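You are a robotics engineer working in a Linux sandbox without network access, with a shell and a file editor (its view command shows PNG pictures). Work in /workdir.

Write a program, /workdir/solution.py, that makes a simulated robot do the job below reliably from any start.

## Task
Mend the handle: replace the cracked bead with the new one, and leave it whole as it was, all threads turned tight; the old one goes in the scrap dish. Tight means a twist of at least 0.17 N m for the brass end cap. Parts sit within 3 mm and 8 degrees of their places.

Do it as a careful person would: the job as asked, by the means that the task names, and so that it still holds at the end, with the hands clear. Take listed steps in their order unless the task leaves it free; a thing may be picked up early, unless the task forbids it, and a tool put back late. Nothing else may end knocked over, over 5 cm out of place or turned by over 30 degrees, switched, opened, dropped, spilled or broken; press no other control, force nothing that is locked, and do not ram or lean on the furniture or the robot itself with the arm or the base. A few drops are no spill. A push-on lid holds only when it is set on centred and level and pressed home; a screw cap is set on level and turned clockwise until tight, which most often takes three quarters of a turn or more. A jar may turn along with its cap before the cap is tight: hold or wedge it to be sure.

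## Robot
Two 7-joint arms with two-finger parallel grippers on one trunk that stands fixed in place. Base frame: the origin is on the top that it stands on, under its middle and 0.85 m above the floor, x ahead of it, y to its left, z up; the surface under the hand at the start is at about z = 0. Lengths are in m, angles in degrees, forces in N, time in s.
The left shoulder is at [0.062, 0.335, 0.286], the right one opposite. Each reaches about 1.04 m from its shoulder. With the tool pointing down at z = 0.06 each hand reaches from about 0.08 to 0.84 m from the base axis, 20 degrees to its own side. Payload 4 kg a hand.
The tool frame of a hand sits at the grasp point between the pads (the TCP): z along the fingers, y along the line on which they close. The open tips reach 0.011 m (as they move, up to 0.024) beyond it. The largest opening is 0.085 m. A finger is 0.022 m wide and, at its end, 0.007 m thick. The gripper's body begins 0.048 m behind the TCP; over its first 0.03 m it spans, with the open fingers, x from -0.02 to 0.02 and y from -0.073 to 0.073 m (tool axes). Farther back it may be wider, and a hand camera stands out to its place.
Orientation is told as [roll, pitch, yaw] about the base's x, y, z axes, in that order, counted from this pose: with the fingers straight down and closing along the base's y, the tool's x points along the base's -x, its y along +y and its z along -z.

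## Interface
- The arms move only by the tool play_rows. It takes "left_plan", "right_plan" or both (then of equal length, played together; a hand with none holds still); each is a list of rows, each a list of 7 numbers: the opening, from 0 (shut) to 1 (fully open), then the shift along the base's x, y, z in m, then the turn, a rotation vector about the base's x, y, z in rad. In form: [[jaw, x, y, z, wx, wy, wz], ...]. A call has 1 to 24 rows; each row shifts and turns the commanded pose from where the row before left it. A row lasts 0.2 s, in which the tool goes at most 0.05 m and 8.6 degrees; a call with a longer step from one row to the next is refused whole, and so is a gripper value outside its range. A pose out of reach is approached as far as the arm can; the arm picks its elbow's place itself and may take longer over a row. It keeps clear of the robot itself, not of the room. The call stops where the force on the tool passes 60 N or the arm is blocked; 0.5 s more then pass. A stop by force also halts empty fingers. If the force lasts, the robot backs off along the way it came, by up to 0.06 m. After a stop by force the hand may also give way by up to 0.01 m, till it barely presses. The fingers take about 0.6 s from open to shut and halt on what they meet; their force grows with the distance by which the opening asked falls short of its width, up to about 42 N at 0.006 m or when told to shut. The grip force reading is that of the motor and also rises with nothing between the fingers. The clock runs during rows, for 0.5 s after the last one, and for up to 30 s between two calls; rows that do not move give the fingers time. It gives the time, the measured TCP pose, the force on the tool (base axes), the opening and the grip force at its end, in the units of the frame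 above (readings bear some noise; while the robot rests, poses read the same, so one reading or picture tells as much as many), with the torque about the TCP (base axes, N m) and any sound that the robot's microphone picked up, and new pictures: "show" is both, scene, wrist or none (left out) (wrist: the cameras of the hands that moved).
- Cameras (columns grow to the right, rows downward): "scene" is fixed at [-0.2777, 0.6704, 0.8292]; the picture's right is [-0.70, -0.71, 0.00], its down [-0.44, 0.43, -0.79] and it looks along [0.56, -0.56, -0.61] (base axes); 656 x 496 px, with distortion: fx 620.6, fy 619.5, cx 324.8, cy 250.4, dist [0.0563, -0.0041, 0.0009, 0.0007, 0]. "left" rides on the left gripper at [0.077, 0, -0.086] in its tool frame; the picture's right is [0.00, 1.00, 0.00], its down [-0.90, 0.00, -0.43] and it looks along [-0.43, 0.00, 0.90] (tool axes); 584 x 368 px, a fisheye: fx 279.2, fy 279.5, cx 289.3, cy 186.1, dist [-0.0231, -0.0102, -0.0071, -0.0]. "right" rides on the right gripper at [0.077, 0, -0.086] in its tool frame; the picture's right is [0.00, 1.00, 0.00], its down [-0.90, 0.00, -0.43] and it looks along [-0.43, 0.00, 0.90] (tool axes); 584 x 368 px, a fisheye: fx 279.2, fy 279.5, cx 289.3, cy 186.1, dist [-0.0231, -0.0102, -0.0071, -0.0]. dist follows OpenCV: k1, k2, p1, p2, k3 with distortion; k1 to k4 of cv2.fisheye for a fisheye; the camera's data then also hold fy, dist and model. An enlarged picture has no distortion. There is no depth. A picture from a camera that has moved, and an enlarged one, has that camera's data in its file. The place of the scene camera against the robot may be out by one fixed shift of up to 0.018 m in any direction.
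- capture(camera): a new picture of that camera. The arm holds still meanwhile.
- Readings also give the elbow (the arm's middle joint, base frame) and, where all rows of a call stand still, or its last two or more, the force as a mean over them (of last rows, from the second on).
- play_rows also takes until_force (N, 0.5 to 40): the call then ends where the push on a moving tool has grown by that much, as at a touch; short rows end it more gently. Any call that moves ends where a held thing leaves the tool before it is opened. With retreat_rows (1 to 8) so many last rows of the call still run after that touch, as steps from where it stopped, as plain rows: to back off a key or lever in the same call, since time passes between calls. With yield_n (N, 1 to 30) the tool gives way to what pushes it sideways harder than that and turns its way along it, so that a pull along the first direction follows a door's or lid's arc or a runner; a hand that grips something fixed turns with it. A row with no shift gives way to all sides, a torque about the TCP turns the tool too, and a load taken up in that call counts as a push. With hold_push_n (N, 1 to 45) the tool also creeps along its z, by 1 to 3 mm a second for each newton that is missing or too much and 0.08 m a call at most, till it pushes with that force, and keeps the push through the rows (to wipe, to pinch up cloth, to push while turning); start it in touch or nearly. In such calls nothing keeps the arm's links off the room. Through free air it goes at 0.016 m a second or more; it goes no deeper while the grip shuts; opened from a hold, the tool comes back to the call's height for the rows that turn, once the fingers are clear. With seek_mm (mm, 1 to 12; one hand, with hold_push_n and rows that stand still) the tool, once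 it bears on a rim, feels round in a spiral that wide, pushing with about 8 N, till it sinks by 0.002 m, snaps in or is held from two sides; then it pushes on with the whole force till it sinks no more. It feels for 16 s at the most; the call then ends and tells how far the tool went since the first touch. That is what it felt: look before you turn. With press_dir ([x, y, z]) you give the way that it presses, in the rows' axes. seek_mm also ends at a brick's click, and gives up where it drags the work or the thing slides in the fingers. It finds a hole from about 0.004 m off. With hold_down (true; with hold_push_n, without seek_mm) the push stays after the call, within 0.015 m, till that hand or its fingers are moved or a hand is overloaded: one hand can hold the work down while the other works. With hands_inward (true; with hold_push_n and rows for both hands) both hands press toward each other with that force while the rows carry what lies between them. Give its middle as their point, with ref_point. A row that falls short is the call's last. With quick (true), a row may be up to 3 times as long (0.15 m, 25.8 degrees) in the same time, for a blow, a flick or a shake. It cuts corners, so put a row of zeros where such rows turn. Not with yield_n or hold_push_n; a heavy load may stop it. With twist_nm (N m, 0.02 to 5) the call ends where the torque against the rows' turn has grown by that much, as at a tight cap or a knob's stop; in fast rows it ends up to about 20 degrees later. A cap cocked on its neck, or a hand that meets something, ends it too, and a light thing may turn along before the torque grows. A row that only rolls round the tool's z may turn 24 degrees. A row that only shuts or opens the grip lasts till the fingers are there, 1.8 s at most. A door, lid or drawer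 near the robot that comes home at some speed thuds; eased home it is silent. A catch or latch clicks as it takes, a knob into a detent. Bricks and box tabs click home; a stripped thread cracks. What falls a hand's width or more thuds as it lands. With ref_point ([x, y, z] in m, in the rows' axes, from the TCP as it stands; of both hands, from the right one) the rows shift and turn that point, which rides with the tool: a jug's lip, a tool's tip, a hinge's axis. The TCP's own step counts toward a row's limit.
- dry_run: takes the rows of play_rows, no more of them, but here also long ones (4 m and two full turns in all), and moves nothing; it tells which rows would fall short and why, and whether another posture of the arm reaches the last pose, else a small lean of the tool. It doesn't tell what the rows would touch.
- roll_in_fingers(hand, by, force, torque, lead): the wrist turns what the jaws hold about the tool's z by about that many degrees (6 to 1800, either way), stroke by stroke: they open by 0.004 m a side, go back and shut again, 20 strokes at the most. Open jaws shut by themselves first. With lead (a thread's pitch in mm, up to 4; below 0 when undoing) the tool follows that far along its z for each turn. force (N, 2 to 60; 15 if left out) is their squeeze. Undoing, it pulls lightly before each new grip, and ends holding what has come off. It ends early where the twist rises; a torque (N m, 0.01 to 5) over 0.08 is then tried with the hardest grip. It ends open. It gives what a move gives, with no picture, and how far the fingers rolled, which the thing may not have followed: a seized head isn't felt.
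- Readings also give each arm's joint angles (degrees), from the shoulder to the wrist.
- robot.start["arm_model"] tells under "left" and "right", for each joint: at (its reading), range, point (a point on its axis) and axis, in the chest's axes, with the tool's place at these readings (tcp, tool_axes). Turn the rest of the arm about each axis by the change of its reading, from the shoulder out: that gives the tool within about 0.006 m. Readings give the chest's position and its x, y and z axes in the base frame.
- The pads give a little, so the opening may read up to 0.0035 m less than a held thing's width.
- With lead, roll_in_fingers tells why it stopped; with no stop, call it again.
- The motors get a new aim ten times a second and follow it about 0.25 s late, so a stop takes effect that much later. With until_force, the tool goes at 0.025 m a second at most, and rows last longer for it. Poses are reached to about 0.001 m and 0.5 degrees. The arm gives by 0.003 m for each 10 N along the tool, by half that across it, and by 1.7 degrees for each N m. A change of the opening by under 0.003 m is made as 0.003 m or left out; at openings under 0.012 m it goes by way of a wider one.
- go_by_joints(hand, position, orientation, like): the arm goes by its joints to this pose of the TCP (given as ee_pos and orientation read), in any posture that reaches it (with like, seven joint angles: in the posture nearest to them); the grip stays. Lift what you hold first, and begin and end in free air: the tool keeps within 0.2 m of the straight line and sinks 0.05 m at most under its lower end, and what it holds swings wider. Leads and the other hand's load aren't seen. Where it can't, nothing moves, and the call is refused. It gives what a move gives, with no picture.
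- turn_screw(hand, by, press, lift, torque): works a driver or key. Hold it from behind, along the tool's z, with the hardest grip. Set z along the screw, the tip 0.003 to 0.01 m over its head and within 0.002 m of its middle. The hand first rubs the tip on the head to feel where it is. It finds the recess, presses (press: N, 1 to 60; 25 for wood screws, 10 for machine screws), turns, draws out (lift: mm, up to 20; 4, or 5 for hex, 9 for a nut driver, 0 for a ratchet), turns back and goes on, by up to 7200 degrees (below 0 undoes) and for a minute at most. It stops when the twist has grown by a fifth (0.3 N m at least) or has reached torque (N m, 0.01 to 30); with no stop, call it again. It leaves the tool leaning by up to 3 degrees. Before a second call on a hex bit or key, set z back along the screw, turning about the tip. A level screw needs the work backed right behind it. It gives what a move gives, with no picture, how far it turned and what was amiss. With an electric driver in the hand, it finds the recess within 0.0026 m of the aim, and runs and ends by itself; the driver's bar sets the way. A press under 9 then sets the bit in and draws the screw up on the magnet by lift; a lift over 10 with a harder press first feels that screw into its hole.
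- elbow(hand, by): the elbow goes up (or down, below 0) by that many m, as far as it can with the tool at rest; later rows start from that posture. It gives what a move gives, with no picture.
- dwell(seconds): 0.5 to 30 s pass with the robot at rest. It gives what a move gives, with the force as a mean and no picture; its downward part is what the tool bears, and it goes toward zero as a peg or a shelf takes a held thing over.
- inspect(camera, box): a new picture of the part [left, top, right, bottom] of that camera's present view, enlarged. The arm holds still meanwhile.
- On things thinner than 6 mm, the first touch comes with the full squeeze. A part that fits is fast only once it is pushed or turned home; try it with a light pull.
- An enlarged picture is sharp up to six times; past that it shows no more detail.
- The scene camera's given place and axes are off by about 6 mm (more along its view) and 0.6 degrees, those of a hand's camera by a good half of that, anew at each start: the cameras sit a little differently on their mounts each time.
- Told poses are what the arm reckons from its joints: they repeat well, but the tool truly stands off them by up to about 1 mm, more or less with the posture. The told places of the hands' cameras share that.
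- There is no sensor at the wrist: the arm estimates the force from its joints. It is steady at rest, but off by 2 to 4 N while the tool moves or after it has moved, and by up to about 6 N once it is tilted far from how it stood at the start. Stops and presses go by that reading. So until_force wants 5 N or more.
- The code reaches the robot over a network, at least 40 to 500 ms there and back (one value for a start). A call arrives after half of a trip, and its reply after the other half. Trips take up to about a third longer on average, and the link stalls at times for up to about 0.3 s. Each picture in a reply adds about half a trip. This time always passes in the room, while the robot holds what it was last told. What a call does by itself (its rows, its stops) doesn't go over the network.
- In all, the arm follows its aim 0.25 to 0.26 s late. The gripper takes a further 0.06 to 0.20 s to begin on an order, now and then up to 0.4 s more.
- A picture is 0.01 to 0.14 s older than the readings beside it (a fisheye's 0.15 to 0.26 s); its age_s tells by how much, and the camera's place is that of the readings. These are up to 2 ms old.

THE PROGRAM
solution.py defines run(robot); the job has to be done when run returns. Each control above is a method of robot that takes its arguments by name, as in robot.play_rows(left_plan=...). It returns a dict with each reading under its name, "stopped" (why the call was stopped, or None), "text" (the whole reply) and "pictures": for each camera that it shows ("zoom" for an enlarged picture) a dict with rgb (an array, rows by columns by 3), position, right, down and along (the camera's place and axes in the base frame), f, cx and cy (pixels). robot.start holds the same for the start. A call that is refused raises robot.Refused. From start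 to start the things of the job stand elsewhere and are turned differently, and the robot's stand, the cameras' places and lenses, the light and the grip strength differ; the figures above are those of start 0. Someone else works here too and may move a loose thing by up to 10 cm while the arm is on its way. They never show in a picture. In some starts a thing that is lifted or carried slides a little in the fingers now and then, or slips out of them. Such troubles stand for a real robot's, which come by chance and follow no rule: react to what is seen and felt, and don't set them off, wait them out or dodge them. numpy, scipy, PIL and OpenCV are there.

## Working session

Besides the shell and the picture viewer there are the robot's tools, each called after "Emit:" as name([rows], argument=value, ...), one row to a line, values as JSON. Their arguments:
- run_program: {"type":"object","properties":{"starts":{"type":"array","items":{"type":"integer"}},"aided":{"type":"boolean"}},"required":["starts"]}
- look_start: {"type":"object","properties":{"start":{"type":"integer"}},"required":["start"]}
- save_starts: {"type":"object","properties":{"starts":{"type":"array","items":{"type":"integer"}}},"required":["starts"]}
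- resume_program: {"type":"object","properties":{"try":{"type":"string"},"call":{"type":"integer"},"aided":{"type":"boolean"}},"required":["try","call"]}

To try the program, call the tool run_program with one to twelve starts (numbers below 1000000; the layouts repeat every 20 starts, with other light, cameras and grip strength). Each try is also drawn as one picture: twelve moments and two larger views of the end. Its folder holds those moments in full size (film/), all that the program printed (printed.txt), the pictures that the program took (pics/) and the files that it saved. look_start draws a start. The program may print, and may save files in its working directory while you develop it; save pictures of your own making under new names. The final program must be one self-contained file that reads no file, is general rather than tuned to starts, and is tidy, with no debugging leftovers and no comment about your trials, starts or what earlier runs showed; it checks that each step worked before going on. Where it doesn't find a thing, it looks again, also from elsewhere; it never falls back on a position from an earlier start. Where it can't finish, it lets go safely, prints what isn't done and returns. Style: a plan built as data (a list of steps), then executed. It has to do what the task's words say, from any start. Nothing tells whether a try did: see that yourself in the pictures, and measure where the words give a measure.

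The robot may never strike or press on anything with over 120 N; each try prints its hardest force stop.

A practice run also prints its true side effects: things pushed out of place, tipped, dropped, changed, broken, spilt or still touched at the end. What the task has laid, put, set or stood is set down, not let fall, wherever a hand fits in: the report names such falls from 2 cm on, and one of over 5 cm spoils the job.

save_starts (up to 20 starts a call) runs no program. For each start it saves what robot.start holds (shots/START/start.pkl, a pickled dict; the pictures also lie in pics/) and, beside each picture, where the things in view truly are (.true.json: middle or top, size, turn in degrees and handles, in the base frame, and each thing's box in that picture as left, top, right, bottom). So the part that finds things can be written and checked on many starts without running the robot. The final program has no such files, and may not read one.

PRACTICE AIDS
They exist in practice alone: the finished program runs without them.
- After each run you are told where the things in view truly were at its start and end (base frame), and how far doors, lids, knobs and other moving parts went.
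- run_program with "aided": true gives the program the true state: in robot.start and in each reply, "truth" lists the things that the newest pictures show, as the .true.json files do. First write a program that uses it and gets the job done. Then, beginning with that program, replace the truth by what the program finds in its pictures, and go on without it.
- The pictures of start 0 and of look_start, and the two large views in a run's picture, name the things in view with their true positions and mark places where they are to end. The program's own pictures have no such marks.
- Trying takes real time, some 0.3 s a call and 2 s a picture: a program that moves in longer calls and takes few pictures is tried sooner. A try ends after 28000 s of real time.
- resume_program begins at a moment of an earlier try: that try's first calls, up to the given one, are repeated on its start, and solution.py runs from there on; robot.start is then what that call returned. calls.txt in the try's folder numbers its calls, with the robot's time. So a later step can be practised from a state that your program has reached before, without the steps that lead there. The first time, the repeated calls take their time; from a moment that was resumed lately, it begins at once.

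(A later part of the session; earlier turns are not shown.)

```bash
cd /workdir && cat src/j_job.py src/k_plan.py exp/hooks.py
```

```text
# ---------------------------------------------------------------- the job

THREAD_PITCH, THREAD_LENGTH = 0.8, 0.0033    # mm per turn; m
CAP_SEAT = STACK_FOOT + len(HANDLE) * BEAD_HEIGHT + CAP_WALL / 2
LEDGE = ROD_TOP - 0.0095                     # where the rod's thread ends and a bead's foot may catch


class Job:
    def __init__(self, robot):
        self.robot, self.room = robot, Room()
        self.arms = [Arm(robot, hand) for hand in ("left", "right")]
        self.arm = self.pilot = None
        self.held = self.grip = None    # the part in the hand, and its pose in the tool's frame
        self.ring = None                # the cap's frame as it was found

    # ------------------------------------------------------------ looking

    def choose_hand(self):
        """Find the handle roughly; the hand on the side away from the dish does the work."""
        cameras = [Camera(picture) for picture in self.robot.start["pictures"].values()]
        self.room.rod = rod = best(find_handle(camera, HANDLE) for camera in cameras)
        if rod.score < 0.2:
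            raise Trouble("the handle is not in sight")
        dish = best(find_blobs(camera, tint(camera, DISH), rod.at + DISH_RIM * UP, 0.25, DISH_HALF)[0]
                    for camera in cameras)
        self.arm, idle = sorted(self.arms, key=lambda arm: norm((arm.shoulder - (2 * rod.at - dish.at)) * FLAT))
        self.pilot = Pilot(self.arm, self.room)
        swing = turn_onto((idle.tool.at - idle.shoulder) * FLAT, [1, 0, 0])
        rest = Pose(idle.shoulder + [0.26, 0, 0.22], swing @ idle.tool.frame)
        idle.move(idle.tool.at_height(rest.at[2]), rest)

    def calibrate(self):
        self.arm.calibrate()

    def survey(self):
        """Look at the handle, its board and the dish from close by."""
        room = self.room
        self.pilot.vantage(room.rod.at + 0.1 * UP, (45, 55))
        camera = self.arm.view()
        rod = find_handle(camera, HANDLE)
        if rod.score < 0.2:
            raise Trouble("the handle is not in sight")
        room.rod = rod
        room.board = find_rectangle(camera, greyness(camera), rod.at + BOARD_TOP * UP, BOARD_HALF)
        room.dish = self.dish_in(camera)
        room.loose[NEW] = self.search(NEW, camera)

    def dish_in(self, camera):
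        red = tint(camera, DISH)
        blob = find_blobs(camera, red, self.room.rod.at + (BOARD_TOP + 0.012) * UP, 0.3, DISH_HALF)[0]
        dish = find_rectangle(camera, red, blob.at, np.full(2, DISH_HALF))
        if dish.score < 0.15:
            raise Trouble("the scrap dish is not in sight")
        return dish

    def hints(self, camera, part):
        """Where a picture has patches of a part's colour that are not other, known parts."""
        room = self.room
        known = [pose.at for other, pose in room.loose.items() if other != part]
        known += [room.rod.at + seat_height(i) * UP for i in np.arange(0, len(room.threaded), 0.5)]
        image = without(camera, tint(camera, part), known)
        blobs = find_blobs(camera, image, room.rod.at + 0.016 * UP, 0.45, BEAD_RADIUS, 3)
        return [blob for blob in blobs if blob.score > 0.15 and norm(blob.at - room.rod.at) < 0.45]

    def examine(self, part, near):
        """A close look at a part that should lie near a pose."""
        camera = self.arm.zoom(near.at, 0.038)
        pose = fit_resting(camera, part, near)
        if pose is None:
            return None
        heights = np.array([0, BOARD_TOP, self.room.dish_floor()][:2 + self.in_dish(pose)]) + middle_height(part, pose.axis)
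        height = heights[np.argmin(np.abs(heights - pose.at[2]))]
        if abs(height - pose.at[2]) < 0.003:
            pose.at = camera.on_level(camera.project(pose.at), height)
        return pose

    def in_dish(self, pose):
        return bool(np.abs(self.room.dish.inverse().place(pose.at)[:2]).max() < DISH_HALF - 0.008)

    def search(self, part, camera=None):
        """Look for a part all around the handle."""
        for camera in self.views(part, camera):
            for hint in self.hints(camera, part):
                pose = self.examine(part, hint)
                if pose:
                    return pose
        raise Trouble(f"the {part} is nowhere to be seen")

    def views(self, part, camera):
        if camera:
            yield camera
        scene = Camera(self.robot.capture(camera="scene")["pictures"]["scene"])
        points = [*(hint.at for hint in self.hints(scene, part) if hint.score > 0.38), *(self.room.rod.at + circle(0.13, 0.016, 4))]
        used = [[] for _ in points]
        for _ in range(2):
            for point, sides in zip(points, used):
                tool = self.pilot.vantage(point, (25, 40), sides)
                if tool:
                    sides.append(tool)
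                    yield self.arm.view()

    # ------------------------------------------------------------ taking

    def close_on(self, part, pose):
        self.arm.set_jaws(SHUT)
        if not 0.018 < self.arm.opening < 0.031:
            self.arm.set_jaws(OPEN)
            raise Trouble(f"the fingers did not close on the {part}")
        self.held, self.grip = part, self.arm.tool.inverse() @ pose
        self.grip.at[1] = 0
        if part != CAP:
            self.grip.frame = frame_along(self.grip.axis * np.sign(self.grip.axis @ [1, 0, -1]))

    def let_go(self, opening=OPEN):
        self.arm.set_jaws(opening)
        self.held = self.grip = None

    def check_hold(self):
        if self.arm.opening < 0.015:
            part = self.held
            self.let_go()
            raise Trouble(f"the {part} slipped out of the fingers")

    def check_grip(self, camera):
        """See how the held part lies in the fingers now."""
        self.check_hold()
        tool = self.arm.tool
        pose = fit_held(camera, self.held, tool @ self.grip, tool.frame[:, 1])
        if pose is None:
            raise Trouble(f"the {self.held} is not to be made out in the fingers")
        self.grip = tool.inverse() @ pose

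    def unscrew(self):
        room, arm = self.room, self.arm
        cap = Pose(room.rod.at + CAP_SEAT * UP, np.eye(3))
        tool = self.pilot.choose(grasps(CAP, cap, [0]), rod_way, CAP)
        self.pilot.travel(tool.moved(0.04 * UP))
        guesses = [Pose(cap.at, frame) for frame in resting_frames(CAP)]
        cap = fit_part(arm.zoom(cap.at + 0.005 * UP, 0.035), CAP, guesses, 12, 0.003, (1, 1, 8))
        if cap is None:
            raise Trouble("the cap is not to be made out")
        room.rod, self.ring = Pose(cap.at * FLAT, np.eye(3)), cap.frame
        tool = Pose(cap.at + grip_point(CAP, tool.frame)[2] * UP, tool.frame)
        arm.move(tool.moved(0.008 * UP), pace=SLOW)
        arm.move(tool, pace=SLOW)
        for _ in range(6):
            if "come off" in (arm.roll(by=-1800, force=60, lead=-THREAD_PITCH)["stopped"] or ""):
                break
        else:
            raise Trouble("the cap does not come off")
        self.close_on(CAP, Pose(arm.tool.place(grip_point(CAP, tool.frame)), np.eye(3)))
        room.threaded.remove(CAP)
        arm.move(arm.tool.moved(0.03 * UP), pace=SLOW)
        self.ring_in_hand()

    def ring_in_hand(self):
        expected = self.arm.tool @ self.grip
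        guesses = [Pose(expected.at, frame) for frame in resting_frames(CAP)]
        pose = fit_part(self.arm.zoom(expected.at + 0.005 * UP, 0.03), CAP, guesses, 4, 0.002, (3, 3, 8))
        if pose:
            self.grip = self.arm.tool.inverse() @ pose

    def unthread(self, part):
        room, arm = self.room, self.arm
        bead = Pose(room.rod.at + seat_height(room.threaded.index(part)) * UP, np.eye(3))
        tool = self.pilot.choose(grasps(part, bead, [60]), self.whole_rod_way, HANDLE[2])
        self.pilot.travel(raised(tool))
        arm.move(tool.moved(0.008 * UP), pace=0.02)
        seen = fit_part(arm.zoom(bead.at, 0.024), part, [bead], 4, (0.002, 0.002, 0.0005), (1, 1, 0))
        if seen is None:
            raise Trouble(f"the {part} is not on the rod")
        room.rod = Pose(seen.at * FLAT, np.eye(3))
        arm.move(tool.moved((seen.at - bead.at) * FLAT), pace=0.004)
        self.close_on(part, Pose(room.rod.at + bead.at[2] * UP, np.eye(3)))
        arm.move(arm.tool.at_height(ROD_TOP + 0.04), pace=SLOW)
        self.check_hold()
        room.threaded.remove(part)

    def whole_rod_way(self, tool):
        return [raised(tool), tool.at_height(seat_height(HANDLE.index(CRACKED)))]

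    def fetch(self, part):
        room, arm = self.room, self.arm
        leans = [0] if part == CAP else WORKING_LEANS
        if part not in room.loose:
            room.loose[part] = self.search(part)
        tool = self.choose_grasp(part, leans)
        self.pilot.travel(bench_way(tool)[0])
        pose = self.examine(part, room.loose.pop(part))
        if pose is None:
            raise Trouble(f"the {part} is not where it was")
        room.loose[part] = pose
        tool = self.choose_grasp(part, leans, tool)
        back, over, _ = bench_way(tool)
        self.pilot.travel(back)
        arm.move(over, pace=SLOW)
        arm.feel(tool, pace=0.004, force=8)
        self.close_on(part, room.loose.pop(part))
        arm.move(*bench_way(arm.tool)[1::-1], pace=0.02)
        self.check_hold()

    def choose_grasp(self, part, leans, like=None):
        pose = self.room.loose[part]
        options = grasps(part, pose, leans)
        extra = [abs(min(angle(tool.axis, pose.axis), angle(tool.axis, -pose.axis)) - 60) / 5 * (part != CAP)
                 + (3 * norm(turn_between(tool.frame, like.frame)) if like else 0) for tool in options]
        tool = self.pilot.choose(options, bench_way, part, np.array(extra))
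        if tool is None:
            raise Trouble(f"the hand cannot get at the {part}")
        return tool

    # ------------------------------------------------------------ putting down

    def free_spots(self):
        room = self.room
        spots = room.board.place(grid(np.zeros(3), 0.24, 0.03).reshape(-1, 3)) * FLAT
        gaps = [prism.distance(spots + 0.015 * UP) - 0.035 for prism in room.obstacles(self.held) if prism.high > 0.015]
        gaps += [norm((spots - pose.at) * FLAT) - (0.085 if part == NEW else 0.055) for part, pose in room.loose.items()]
        gaps += [-room.board_prism().beside(spots) - 0.018, norm((spots - room.dish.at) * FLAT) - 0.08]
        return [spot + room.level(spot) * UP for spot in spots[np.min(gaps, 0) > 0]]

    def set_aside(self):
        options = [tool for spot in self.free_spots() for tool in standings(self.held, self.grip, spot, HEADINGS[::2])]
        tool = self.pilot.choose(options, bench_way, self.held)
        if tool is None:
            raise Trouble(f"there is no room to put the {self.held} down")
        self.set_down(tool, OPEN)

    def set_down(self, tool, opening):
        arm, part = self.arm, self.held
        place = tool.place(self.grip.at)
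        self.pilot.travel(bench_way(tool)[0])
        self.check_grip(arm.zoom(arm.tool.place(self.grip.at), 0.028))
        tool = min(placings(self.grip, place), key=lambda other: norm(turn_between(other.frame, tool.frame)))
        arm.move(bench_way(tool)[1], tool.moved(0.006 * UP), pace=SLOW)
        touched = arm.feel(tool.moved(-0.014 * UP))
        self.check_hold()
        if not touched:
            raise Trouble(f"the {part} found nothing to stand on")
        self.room.loose[part] = arm.tool @ self.grip
        self.let_go(opening)
        arm.move(*bench_way(arm.tool)[1::-1], pace=0.02)

    def scrap(self):
        room = self.room
        self.pilot.vantage(room.dish.at, (25, 40))
        room.dish = self.dish_in(self.arm.view())
        spots = grid(room.dish.at_height(room.dish_floor()).at, 0.012, 0.012).reshape(-1, 3)
        options = [tool for spot in spots for tool in standings(self.held, self.grip, spot)]
        tool = self.pilot.choose(options, bench_way, self.held, opening=0.036)
        if tool is None:
            raise Trouble("the hand cannot get into the dish")
        self.set_down(tool, 0.036)

    # ------------------------------------------------------------ putting on the rod

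    def over_rod(self, way, target):
        """Bring the held part over the rod, and see just where both are."""
        room, arm = self.room, self.arm
        foot = middle_height(self.held, UP)
        hover = room.rod.at + (ROD_TOP + foot + 0.01) * UP
        tool = self.pilot.choose(placings(self.grip, hover), way, target)
        if tool is None:
            raise Trouble(f"the {self.held} cannot be brought upright over the rod")
        aside = 0.022 * unit(tool.frame[:, 0] * FLAT) if self.held != CAP else 0.02 * UP
        self.pilot.travel(tool.moved(aside))
        tip = room.rod.at + ROD_TOP * UP
        camera = arm.zoom((tip + arm.tool.place(self.grip.at)) / 2, 0.03)
        self.check_grip(camera)
        self.tip = fit_tip(camera, tip)
        return min(placings(self.grip, room.rod.at), key=lambda other: norm(turn_between(other.frame, tool.frame)))

    def thread(self):
        room, arm, part = self.room, self.arm, self.held
        base = self.over_rod(self.whole_rod_way, HANDLE[2])
        seat = seat_height(len(room.threaded))
        arm.move(base.moved((ROD_TOP + BEAD_HEIGHT / 2 + 0.01) * UP), pace=SLOW)
        arm.move(base.moved((ROD_TOP + BEAD_HEIGHT / 2 + 0.005) * UP), pace=CREEP)
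        for height, pace in ((ROD_TOP + BEAD_HEIGHT / 2 + 0.001, CREEP), (LEDGE + BEAD_HEIGHT / 2 + 0.002, CREEP),
                             (LEDGE, CREEP), (seat + 0.006, 0.005), (seat - 0.005, CREEP)):
            if arm.feel(base.moved(height * UP), pace):
                break
        self.check_hold()
        if arm.tool.place(self.grip.at)[2] > seat + 0.003:
            arm.move(arm.tool.at_height(ROD_TOP + 0.04), pace=SLOW)
            raise Trouble(f"the {part} does not go down the rod")
        self.let_go()
        room.threaded.append(part)
        arm.move(raised(arm.tool), pace=0.02)

    def screw_on(self):
        room, arm = self.room, self.arm
        base = self.over_rod(rod_way, CAP)
        arm.move(base.moved((ROD_TOP + CAP_WALL / 2 + 0.008) * UP), pace=SLOW)
        arm.move(base.moved((ROD_TOP + CAP_WALL / 2 + 0.002) * UP), pace=CREEP)
        arm.feel(base.moved(CAP_SEAT * UP))
        if arm.tool.place(self.grip.at)[2] > CAP_SEAT + THREAD_LENGTH + 0.0015:
            arm.move(arm.tool.moved(0.02 * UP), pace=SLOW)
            raise Trouble("the cap does not go onto the thread")
        self.held = None
        room.threaded.append(CAP)
        for _ in range(6):
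            if arm.roll(by=1800, force=25, lead=THREAD_PITCH, torque=0.22)["stopped"]:
                break
        arm.roll(by=30, force=60, lead=THREAD_PITCH, torque=0.3)
        self.let_go()
        arm.move(raised(arm.tool), pace=0.02)

    def move(self, part, where):
        if self.held != part:
            if part not in self.room.threaded:
                self.fetch(part)
            elif part == CAP:
                self.unscrew()
            else:
                self.unthread(part)
        if where == "aside":
            self.set_aside()
        elif where == "dish":
            self.scrap()
        elif part == CAP:
            self.screw_on()
        else:
            self.thread()

    def withdraw(self):
        self.pilot.vantage(self.room.rod.at + 0.1 * UP, (45, 55))
        self.arm.view()


# ---------------------------------------------------------------- the plan

def make_plan():
    above = [*HANDLE[HANDLE.index(CRACKED) + 1:], CAP]
    return [("choose_hand",), ("calibrate",), ("survey",),
            *(("move", part, "aside") for part in reversed(above)),
            ("move", CRACKED, "dish"),
            *(("move", part, "rod") for part in (NEW, *above)),
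            ("withdraw",)]


def run(robot):
    job = Job(robot)
    for name, *details in make_plan():
        for _ in range(4):
            try:
                getattr(job, name)(*details)
                break
            except Trouble as trouble:
                print(name, *details, ":", trouble)
        else:
            print("not done:", name, *details)
            return


# ======== dev hooks
import pickle, time, traceback
np.set_printoptions(precision=1, suppress=True, linewidth=200)
LOG = []; T0 = time.time()
def log(*a): LOG.append(' '.join(str(x) for x in a))
_print = print
def print(*a): log('!!', *a); SHORT.append(' '.join(str(x) for x in a))
SHORT = []; STATE = {'n': 0, 'truth': {}, 'pics': []}
def hl(R):
    z = R[:, 2]; x = R[:, 0]; h = z * FLAT + x * FLAT
    return '(h%.0f l%.0f)' % (np.degrees(np.arctan2(h[1], h[0])), angle(z, -UP))
def fmt(p): return 'None' if p is None else '%s ax%s s%.2f' % (p.at * 1e3, np.degrees(np.arcsin(np.clip(p.axis, -1, 1)))[:2], p.score)
class Spy:
    def __init__(s, r): s.r = r; s.start = r.start; s.Refused = r.Refused
    def __getattr__(s, name):
        f = getattr(s.r, name)
        def g(**k):
            STATE['n'] += 1
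            try: r = f(**k)
            except Exception as e: log(STATE['n'], name, 'EXC', e); raise
            for t in r.get('truth', []) or []:
                if 'centre' in t: STATE['truth'][t['name']] = t
            h = k.get('hand') or ('left' if 'left_plan' in k else 'right' if 'right_plan' in k else None)
            if name == 'dry_run':
                if 'fall short' in r['text']: log(STATE['n'], 'dry', r['text'][:260].replace('\n', ' '))
            elif h:
                R = Rotation.from_euler('xyz', r[h + '_orientation'], degrees=True).as_matrix() @ tool_frame(180, 0)
                ex = ' | '.join(l for l in r['text'].split('\n') if not l.startswith(('t:', 'left_', 'right_', 'chest', 'left joints allow', 'right joints allow', 'truth')))
                opt = {a: b for a, b in k.items() if 'plan' not in a and a not in ('hand', 'like')}
                log(STATE['n'], name, opt or '', 't%.0f/%.0f' % (r['t'], time.time() - T0), np.array(r[h + '_ee_pos']) * 1e3, hl(R), 'F', np.array(r[h + '_force']), 'op%.1f' % (r[h + '_opening'] * 1e3),
                    'el%.2f' % r[h + '_elbow'][2], 'q', np.int32(r[h + '_joint angles'])[3:], ex[:330])
            else: log(STATE['n'], name, k)
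            return r
        return g
def wrap(name, show):
    f = globals()[name]
    def g(*a, **k):
        r = f(*a, **k); log('    ', name, show(r, *a)); return r
    globals()[name] = g
def tr(part):
    t = STATE['truth'].get('brass end cap' if part == CAP else part)
    return '' if t is None else 'true %s tilt %s yaw %s' % (np.array(t['centre']) * 1e3, t['tilt'], t['yaw'])
def keep(kind, cam, part, guess, r):
    STATE['pics'].append(dict(n=STATE['n'], kind=kind, part=part, cam={**cam.__dict__, 'rgb': cv2.imencode('.png', cam.rgb)[1]}, guess=guess and guess.__dict__, fit=r and r.__dict__, truth=dict(STATE['truth'])))
    return ''
wrap('fit_part', lambda r, cam, part, g, *a: '%s %s %s %s' % (part, fmt(r), '' if r is None or part != CAP else 'yaw%.0f' % np.degrees(np.arctan2(r.frame[1, 0], r.frame[0, 0])), tr(part)) + keep('part', cam, part, g[0], r))
wrap('fit_tip', lambda r, cam, near: fmt(r) + ' near %s' % (near * 1e3) + keep('tip', cam, 'tip', Pose(near, np.eye(3)), r))
wrap('fit_fingers', lambda r, cam, tool, o: 'off %s s%.2f' % ((tool.at - r.at) @ tool.frame * 1e3, r.score))
wrap('find_handle', lambda r, *a: fmt(r))
wrap('find_rectangle', lambda r, *a: fmt(r) + ' yaw%.0f' % np.degrees(np.arctan2(r.frame[1, 0], r.frame[0, 0])))
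wrap('find_blobs', lambda r, *a: '; '.join('%s %.2f' % (b.at[:2] * 1e3, b.score) for b in r))
def wrapm(cls, name, after=None):
    f = getattr(cls, name)
    def g(self, *a, **k):
        if not after: log('==', name, *[x for x in a if isinstance(x, str)])
        r = f(self, *a, **k)
        if after: log('    ', name, after(self, r))
        return r
    setattr(cls, name, g)
for n in ('survey', 'move', 'search', 'fetch', 'set_aside', 'scrap', 'thread', 'screw_on', 'unscrew', 'unthread'):
    if hasattr(Job, n): wrapm(Job, n)
wrapm(Job, 'check_grip', lambda s, r: fmt(s.grip))
_run = run
def run(robot):
    t0 = time.time()
    try: _run(Spy(robot))
    except Exception: print(traceback.format_exc())
    open('log.txt', 'w').write('\n'.join(LOG) + '\n'); pickle.dump(STATE['pics'], open('fits.pkl', 'wb'))
    _print('\n'.join(SHORT)[-900:]); _print('calls', STATE['n'], 'real', int(time.time() - t0))
```

```bash
cd /workdir && ls runs; wc runs/012_start*/log.txt; cut -c1-230 runs/012_start7/log.txt | sed -n 1,140p
```

```text
002_start2
003_start2
004_start2
005_start2
006_start12
007_start2
008_start2
009_start2
010_start11
010_start18
010_start19
010_start4
010_start5
010_start6
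011_start2
012_start18
012_start2
012_start4
012_start7
    60    577   3419 runs/012_start18/log.txt
   336   6219  33807 runs/012_start2/log.txt
   355   6090  33794 runs/012_start4/log.txt
   339   6082  33430 runs/012_start7/log.txt
  1090  18968 104450 total
     find_handle [224.  69.   0.] ax[0. 0.] s0.46
     find_handle [209.  48.   0.] ax[0. 0.] s0.22
     find_handle [206.  51.   0.] ax[0. 0.] s0.32
     find_blobs [266.5 -79.7] 0.61
     find_blobs [232.8 -91. ] 0.64
     find_blobs [244. -91.] 0.68
1 play_rows  t4/5 [ 323.9 -333.3  505.9] (h136 l0) F [ 0.3 -2.6 -0.3] op85.1 el0.70 q [ 74   1 110 134] 
2 play_rows  t6/6 [311.5 210.3 446.7] (h180 l0) F [ 0.   0.  -0.1] op42.5 el0.71 q [ 85   1  99 153] 
3 play_rows  t7/7 [311.5 210.3 446.7] (h180 l0) F [ 0.   0.  -0.1] op42.5 el0.71 q [ 85   1  99 153] 
4 inspect {'camera': 'left', 'box': [186, 165, 389, 368]}
     fit_fingers off [ 0.3 -3.4  0.1] s0.96
== survey
7 play_rows  t11/12 [297.2 155.9 319.9] (h-130 l45) F [ 1.4 -2.7  1.4] op42.5 el0.69 q [106 -36  96 143] 
8 capture {'camera': 'left'}
     find_handle [206.  48.   0.] ax[0. 0.] s0.40
     find_rectangle [204.  46.   9.] ax[0. 0.] s0.09 yaw90
     find_blobs [232.2 -94.5] 0.69
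     find_rectangle [234.2 -94.5  21. ] ax[0. 0.] s0.54 yaw0
== search new bead
     find_blobs [ 93.5 168.4] 0.53; [ 447.9 -402. ] 0.07; [488.4 138. ] 0.07
9 inspect {'camera': 'left', 'box': [368, 176, 413, 221]}
     find_blobs [ 91.8 170. ] 0.54
     fit_part new bead [ 96.5 169.8  20.5] ax[0.3 0.3] s0.89  true [ 99. 172.  20.] tilt 0 yaw -71.0
== move end cap aside
== unscrew
12 play_rows  t16/20 [206.   48.  283.5] (h-150 l0) F [ 2.9 -0.6 -0.5] op42.5 el0.71 q [107   0  69  87] 
13 inspect {'camera': 'left', 'box': [233, 142, 354, 263]}
     fit_part end cap [207.5  50.2 222.2] ax[0.3 0.1] s0.89 yaw90 true [208.  50. 235.] tilt 0 yaw -90.0
14 play_rows  t18/23 [207.4  50.  251.3] (h-150 l0) F [ 1.6  0.2 -1.3] op42.5 el0.71 q [112   0  62  87] 
15 play_rows  t20/24 [207.5  49.9 243.2] (h-150 l0) F [ 1.  -0.5  0.5] op42.5 el0.70 q [113   0  61  87] 
16 roll_in_fingers {'by': -1800, 'force': 60, 'lead': -0.8} t83/261 [207.3  50.3 244.4] (h90 l1) F [ 0.3 -1.  -3.5] op37.7 el0.70 q [ 112    0   61 -152] fingers rolled: -780.0 | strokes: 5
17 roll_in_fingers {'by': -1800, 'force': 60, 'lead': -0.8} t155/536 [207.3  49.7 251. ] (h90 l0) F [ 1.   1.2 -4.5] op24.8 el0.70 q [ 112    1   62 -153] fingers rolled: -720.0 | strokes: 5 | stopped: it has come off its thread a
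18 play_rows  t155/538 [207.2  49.8 250.9] (h90 l0) F [ 1.   1.3 -4.5] op24.8 el0.70 q [ 112    1   62 -153] 
19 play_rows  t157/540 [207.5  49.6 280.2] (h90 l0) F [ 1.7  0.5 -2.4] op24.8 el0.71 q [ 108    0   68 -152] 
20 inspect {'camera': 'left', 'box': [230, 179, 360, 310]}
     fit_part end cap [206.   49.6 259.6] ax[ 0.2 -0.7] s0.84 yaw149 true [208.  50. 272.] tilt 0 yaw -31.0
== set_aside
23 play_rows  t161/550 [145.  -72.5 130.6] (h80 l1) F [ 3.6 -0.9 -2.4] op24.8 el0.66 q [ 109    6   43 -164] 
24 inspect {'camera': 'left', 'box': [232, 179, 351, 297]}
     fit_part end cap [143.4 -72.7 110. ] ax[0.  0.2] s0.85 yaw139 true [146. -73. 123.] tilt 1 yaw -41.0
     check_grip [-0.  -1.6 20.6] ax[-1.   0.1] s0.85
25 play_rows  t164/556 [145.9 -73.6  40.8] (h80 l1) F [ 1.6 -1.3 -2.6] op24.8 el0.62 q [ 113   -1   28 -155] 
26 play_rows {'until_force': 6} t166/562 [146.1 -73.9  34. ] (h80 l1) F [ 1.5 -0.4 -1. ] op24.8 el0.62 q [ 113   -1   27 -155] stopped in row 6 (left hand): the force on the tool changed by as much as was asked; the commanded pose
27 play_rows  t167/565 [146.1 -73.9  33.9] (h80 l1) F [ 1.5 -0.3 -1.4] op42.5 el0.62 q [ 113   -1   27 -155] 
28 play_rows  t169/568 [146.8 -72.5 128.9] (h80 l1) F [ 1.2  0.8 -2.2] op42.5 el0.66 q [ 109   -1   43 -155] 
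== move purple bead aside
== unthread purple bead
31 play_rows  t174/572 [200.7  43.1 299.4] (h50 l60) F [-0.5  0.3 -2. ] op42.5 el0.63 q [  91   32  106 -149] 
32 play_rows  t176/574 [200.5  42.5 227.7] (h50 l60) F [ 0.2  2.5 -1.6] op42.5 el0.61 q [  95   31   97 -154] 
33 inspect {'camera': 'left', 'box': [247, 212, 344, 309]}
     fit_part purple bead [206.2  51.4 206.6] ax[-0.3 -0.2] s0.84  true [208.  50. 207.] tilt 0 yaw -89.0
34 play_rows  t178/576 [200.2  43.5 219.8] (h50 l60) F [-0.4  1.6 -2.7] op42.5 el0.60 q [  95   30   96 -154] 
35 play_rows  t179/581 [200.6  43.  219.9] (h50 l60) F [ 1.2 -0.4 -2.7] op26.6 el0.60 q [  95   30   96 -154] 
36 play_rows  t181/592 [200.5  44.  268.6] (h50 l60) F [ 1.3  0.3 -5.5] op26.6 el0.62 q [  93   31  102 -151] 
== set_aside
39 play_rows  t185/599 [308.  148.   86.9] (h100 l60) F [ 1.9  1.4 -0.6] op26.6 el0.50 q [  87   12   88 -157] 
40 inspect {'camera': 'left', 'box': [235, 196, 354, 315]}
     fit_part purple bead [304.7 158.4  73.4] ax[-0.1 -0.7] s0.89  true [307. 158.  74.] tilt 0 yaw -39.0
     check_grip [-6.2 -1.4 16.1] ax[59.2 -0.4] s0.89
41 play_rows  t188/605 [297.8 215.2  39.4] (h100 l59) F [ 1.9  2.  -1.1] op26.6 el0.49 q [ 100   14   73 -159] 
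42 play_rows {'until_force': 6} t190/611 [298.  215.4  32.4] (h100 l59) F [ 2.3  1.1 -1.2] op26.6 el0.48 q [  99   13   72 -158] stopped in row 7 (left hand): the force on the tool changed by as much as was asked; the commanded po
43 play_rows  t192/615 [298.  215.4  32.4] (h100 l59) F [ 2.3  1.1 -1.3] op42.2 el0.48 q [  99   13   72 -158] 
44 play_rows  t194/617 [309.7 147.8  88.4] (h100 l59) F [ 2.3  2.5 -2.3] op42.2 el0.50 q [  88   11   88 -155] 
== move blue bead aside
== unthread blue bead
47 play_rows  t198/622 [200.1  43.7 299.4] (h50 l60) F [ 3.2  2.5 -3.9] op42.2 el0.64 q [  91   31  105 -148] 
48 play_rows  t200/624 [199.5  44.6 206.1] (h50 l60) F [ 1.5  0.  -2.1] op42.2 el0.60 q [  96   29   94 -155] 
49 inspect {'camera': 'left', 'box': [248, 213, 345, 310]}
     fit_part blue bead [205.8  52.  185.8] ax[-0.3 -0.2] s0.71  true [208.  51. 186.] tilt 0 yaw -90.0
50 play_rows  t202/626 [200.2  43.  198.6] (h50 l60) F [ 1.6  1.2 -1.6] op42.2 el0.59 q [  96   29   93 -155] 
51 play_rows  t203/630 [200.1  42.6 198.8] (h50 l60) F [ 3.4 -0.5 -1.8] op26.6 el0.59 q [  96   29   93 -155] 
52 play_rows  t206/644 [199.4  44.1 269.8] (h50 l60) F [ 1.   0.  -4.7] op26.6 el0.62 q [  93   30  101 -150] 
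== set_aside
53 dry left hand would fall short: row 3, 4, 5 (row 3: the arm would meet the robot's body; short by 0.096 m and 22.0 degrees; another posture of the arm reaches the last pose)
54 dry left hand would fall short: row 5, 6, 7, 8, 9, 10, 11, 12 (row 5: the arm would meet the robot's body; short by 0.058 m and 50.0 degrees; another posture of the arm reaches the last pose)
57 play_rows  t211/655 [249.6 198.   86.4] (h160 l60) F [ 1.6 -1.   0.9] op26.6 el0.49 q [  97  -20   92 -161] 
58 play_rows  t212/657 [249.6 197.6  86.5] (h160 l60) F [ 1.6 -1.1  1. ] op26.6 el0.49 q [  97  -20   92 -161] 
59 inspect {'camera': 'left', 'box': [235, 194, 354, 313]}
     fit_part blue bead [239.3 200.9  73.3] ax[ 0.2 -0.8] s0.87  true [240. 201.  74.] tilt 0 yaw 20.0
     check_grip [-6.  -0.5 15.9] ax[59.6 -0.6] s0.87
60 play_rows  t215/662 [184.7 222.8  39. ] (h160 l60) F [ 1.4 -1.4  2.4] op26.6 el0.48 q [ 110  -24   77 -156] 
61 play_rows {'until_force': 6} t217/667 [185.  222.6  32.3] (h160 l60) F [ 1.8 -0.3  1.6] op26.6 el0.47 q [ 109  -24   77 -156] stopped in row 7 (left hand): the force on the tool changed by as much as was asked; the commanded po
62 play_rows  t218/670 [184.9 222.6  32.2] (h160 l60) F [ 1.5 -0.1  0.8] op42.2 el0.47 q [ 109  -24   77 -156] 
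63 play_rows  t220/672 [249.5 199.8  88.1] (h160 l60) F [ 1.2 -0.6  1.6] op42.2 el0.50 q [  97  -20   92 -159] 
== move teal bead aside
== unthread teal bead
66 play_rows  t226/677 [199.4  43.8 299.6] (h50 l60) F [ 2.1  2.1 -3.2] op42.2 el0.63 q [  91   30  104 -145] 
67 play_rows  t227/678 [199.4  43.8 299.6] (h50 l60) F [ 2.1  2.  -3.2] op42.2 el0.63 q [  90   30  104 -145] 
68 play_rows  t229/680 [199.8  44.9 185.9] (h50 l60) F [ 1.9  1.1 -1.6] op42.2 el0.59 q [  97   27   90 -153] 
69 inspect {'camera': 'left', 'box': [246, 214, 343, 311]}
     fit_part teal bead [205.9  52.  164.8] ax[-0.3 -0.2] s0.72  true [208.  51. 166.] tilt 0 yaw -91.0
70 play_rows  t231/683 [199.2  44.1 177.6] (h50 l60) F [ 1.   0.1 -1.4] op42.2 el0.58 q [  97   27   89 -154] 
71 play_rows  t232/686 [200.3  43.4 177.8] (h50 l60) F [ 3.5 -2.6 -2.2] op26.3 el0.58 q [  97   27   89 -154] 
72 play_rows  t235/701 [198.7  44.5 268.8] (h50 l60) F [ 1.3  0.7 -4.5] op26.3 el0.62 q [  93   29  100 -147] 
== set_aside
73 dry left hand would fall short: row 3, 4, 5 (row 3: the arm would meet the robot's body; short by 0.098 m and 22.0 degrees; another posture of the arm reaches the last pose)
74 dry left hand would fall short: row 5, 6, 7, 8, 9, 10, 11, 12 (row 5: the arm would meet the robot's body; short by 0.057 m and 49.0 degrees; another posture of the arm reaches the last pose)
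75 dry left hand would fall short: row 3, 4, 5 (row 3: the arm would meet the robot's body; short by 0.117 m and 25.0 degrees; another posture of the arm reaches the last pose)
76 dry left hand would fall short: row 5, 6, 7, 8, 9, 10, 11, 12 (row 5: the arm would meet the robot's body; short by 0.069 m and 55.0 degrees; another posture of the arm reaches the last pose)
77 dry left hand would fall short: row 3, 4, 5 (row 3: joint 6 at its end (1 is at the shoulder); short by 0.114 m and 93.0 degrees; another posture of the arm reaches the last pose)
79 dry left hand would fall short: row 3, 4, 5 (row 3: joint 6 at its end (1 is at the shoulder); short by 0.114 m and 93.0 degrees; another posture of the arm reaches the last pose)
81 play_rows  t241/713 [277.4 150.2 299.9] (h-102 l30) F [ 1.4 -1.5 -0.7] op25.9 el0.67 q [113  -3  70  59] 
82 play_rows  t246/720 [307.5 192.   87.5] (h-160 l60) F [ 2.  -2.4  4. ] op26.3 el0.32 q [ 96  29  89 106] 
83 inspect {'camera': 'left', 'box': [235, 195, 354, 315]}
     fit_part teal bead [298.  188.6  73.7] ax[ 0.9 -0.5] s0.84  true [298. 189.  74.] tilt 1 yaw 63.0
     check_grip [-6.8 -0.1 15.6] ax[59.  -0.2] s0.84
84 play_rows  t248/725 [243.4 169.7  39.2] (h-160 l59) F [ 3.4 -1.6  2.3] op26.3 el0.29 q [108  35  76 103] 
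85 play_rows {'until_force': 6} t250/730 [243.5 169.9  33.3] (h-160 l59) F [ 2.9 -0.4  3.3] op26.3 el0.28 q [108  35  76 103] stopped in row 6 (left hand): the force on the tool changed by as much as was asked; the commanded pose 
86 play_rows  t251/732 [243.5 170.   33.3] (h-160 l59) F [ 2.9 -0.1  2.8] op42.2 el0.28 q [108  35  76 103] 
87 play_rows  t254/734 [308.4 193.2  89. ] (h-160 l59) F [ 1.4 -2.2  1.4] op42.2 el0.32 q [ 97  29  89 106] 
== move green bead aside
== unthread green bead
90 play_rows  t258/738 [214.8  55.5 300.2] (h-160 l60) F [ 2.9 -1.1  0.7] op42.2 el0.48 q [102   3  78  89] 
91 play_rows  t260/741 [215.4  55.5 164.2] (h-160 l60) F [ 1.3 -1.4  3.7] op42.2 el0.40 q [108  15  68  97] 
92 inspect {'camera': 'left', 'box': [246, 212, 343, 309]}
     fit_part green bead [206.6  51.  144.7] ax[ 0.3 -0. ] s0.71  true [207.  51. 145.] tilt 0 yaw -90.0
93 play_rows  t262/743 [216.3  53.7 155.8] (h-160 l60) F [ 1.8 -2.3  3.2] op42.2 el0.40 q [108  16  67  96] 
94 play_rows  t263/749 [216.3  53.7 155.9] (h-160 l60) F [ 1.7 -2.2  3.5] op26.6 el0.40 q [108  16  67  96] 
95 play_rows  t266/755 [216.2  54.3 269.1] (h-160 l60) F [ 2.  -1.8  0. ] op26.6 el0.46 q [104   6  76  91] 
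== set_aside
98 play_rows  t270/761 [234.7 186.5  86.3] (h-140 l60) F [ 1.8 -1.2  1.3] op26.6 el0.34 q [120  27  62  98] 
99 inspect {'camera': 'left', 'box': [235, 195, 355, 315]}
     fit_part green bead [227.1 180.7  75.1] ax[0.5 0.7] s0.87  true [227. 180.  75.] tilt 0 yaw -70.0
     check_grip [-4.9  0.4 13.9] ax[59.   0.3] s0.87
100 play_rows  t273/767 [181.8 141.3  37.1] (h-140 l59) F [ 2.5 -2.3  1.7] op26.6 el0.32 q [129  36  45  93] 
101 play_rows {'until_force': 6} t275/771 [181.7 141.3  31.7] (h-140 l59) F [ 2.1 -2.2  2.5] op26.6 el0.31 q [128  37  45  93] stopped in row 6 (left hand): the force on the tool changed by as much as was asked; the commanded pose
102 play_rows  t276/773 [181.6 141.3  31.7] (h-140 l59) F [ 1.9 -2.   1.8] op42.2 el0.31 q [128  37  45  93] 
103 play_rows  t278/774 [234.7 185.6  87.8] (h-140 l59) F [ 1.6 -2.6 -0.4] op42.2 el0.35 q [121  28  62  97] 
== move cracked bead dish
== unthread cracked bead
106 play_rows  t282/778 [215.7  54.1 299.3] (h-160 l60) F [ 0.6 -1.6  2.2] op42.2 el0.48 q [101   3  79  90] 
107 play_rows  t284/780 [215.4  54.1 143.3] (h-160 l60) F [ 2.3 -1.4  1.9] op42.2 el0.39 q [108  18  67  97] 
108 inspect {'camera': 'left', 'box': [246, 213, 343, 310]}
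     fit_part cracked bead [206.5  50.8 123.8] ax[0.4 0. ] s0.72  true [207.  51. 124.] tilt 0 yaw -90.0
109 play_rows  t286/782 [216.3  53.9 135.4] (h-160 l60) F [ 2.2 -1.7  1.2] op42.2 el0.38 q [108  18  66  97] 
110 play_rows  t287/786 [216.3  53.9 135.5] (h-160 l60) F [ 2.3 -1.7  1.4] op26.6 el0.38 q [108  18  66  97] 
111 play_rows  t291/796 [216.3  54.4 268.6] (h-160 l60) F [ 2.  -1.4  0.3] op26.3 el0.46 q [104   6  76  91] 
== scrap
114 play_rows  t294/803 [254.8 -71.6 320.1] (h-130 l25) F [-0.6  0.6 -1.1] op26.6 el0.64 q [93 13 67 55] 
115 capture {'camera': 'left'}
```

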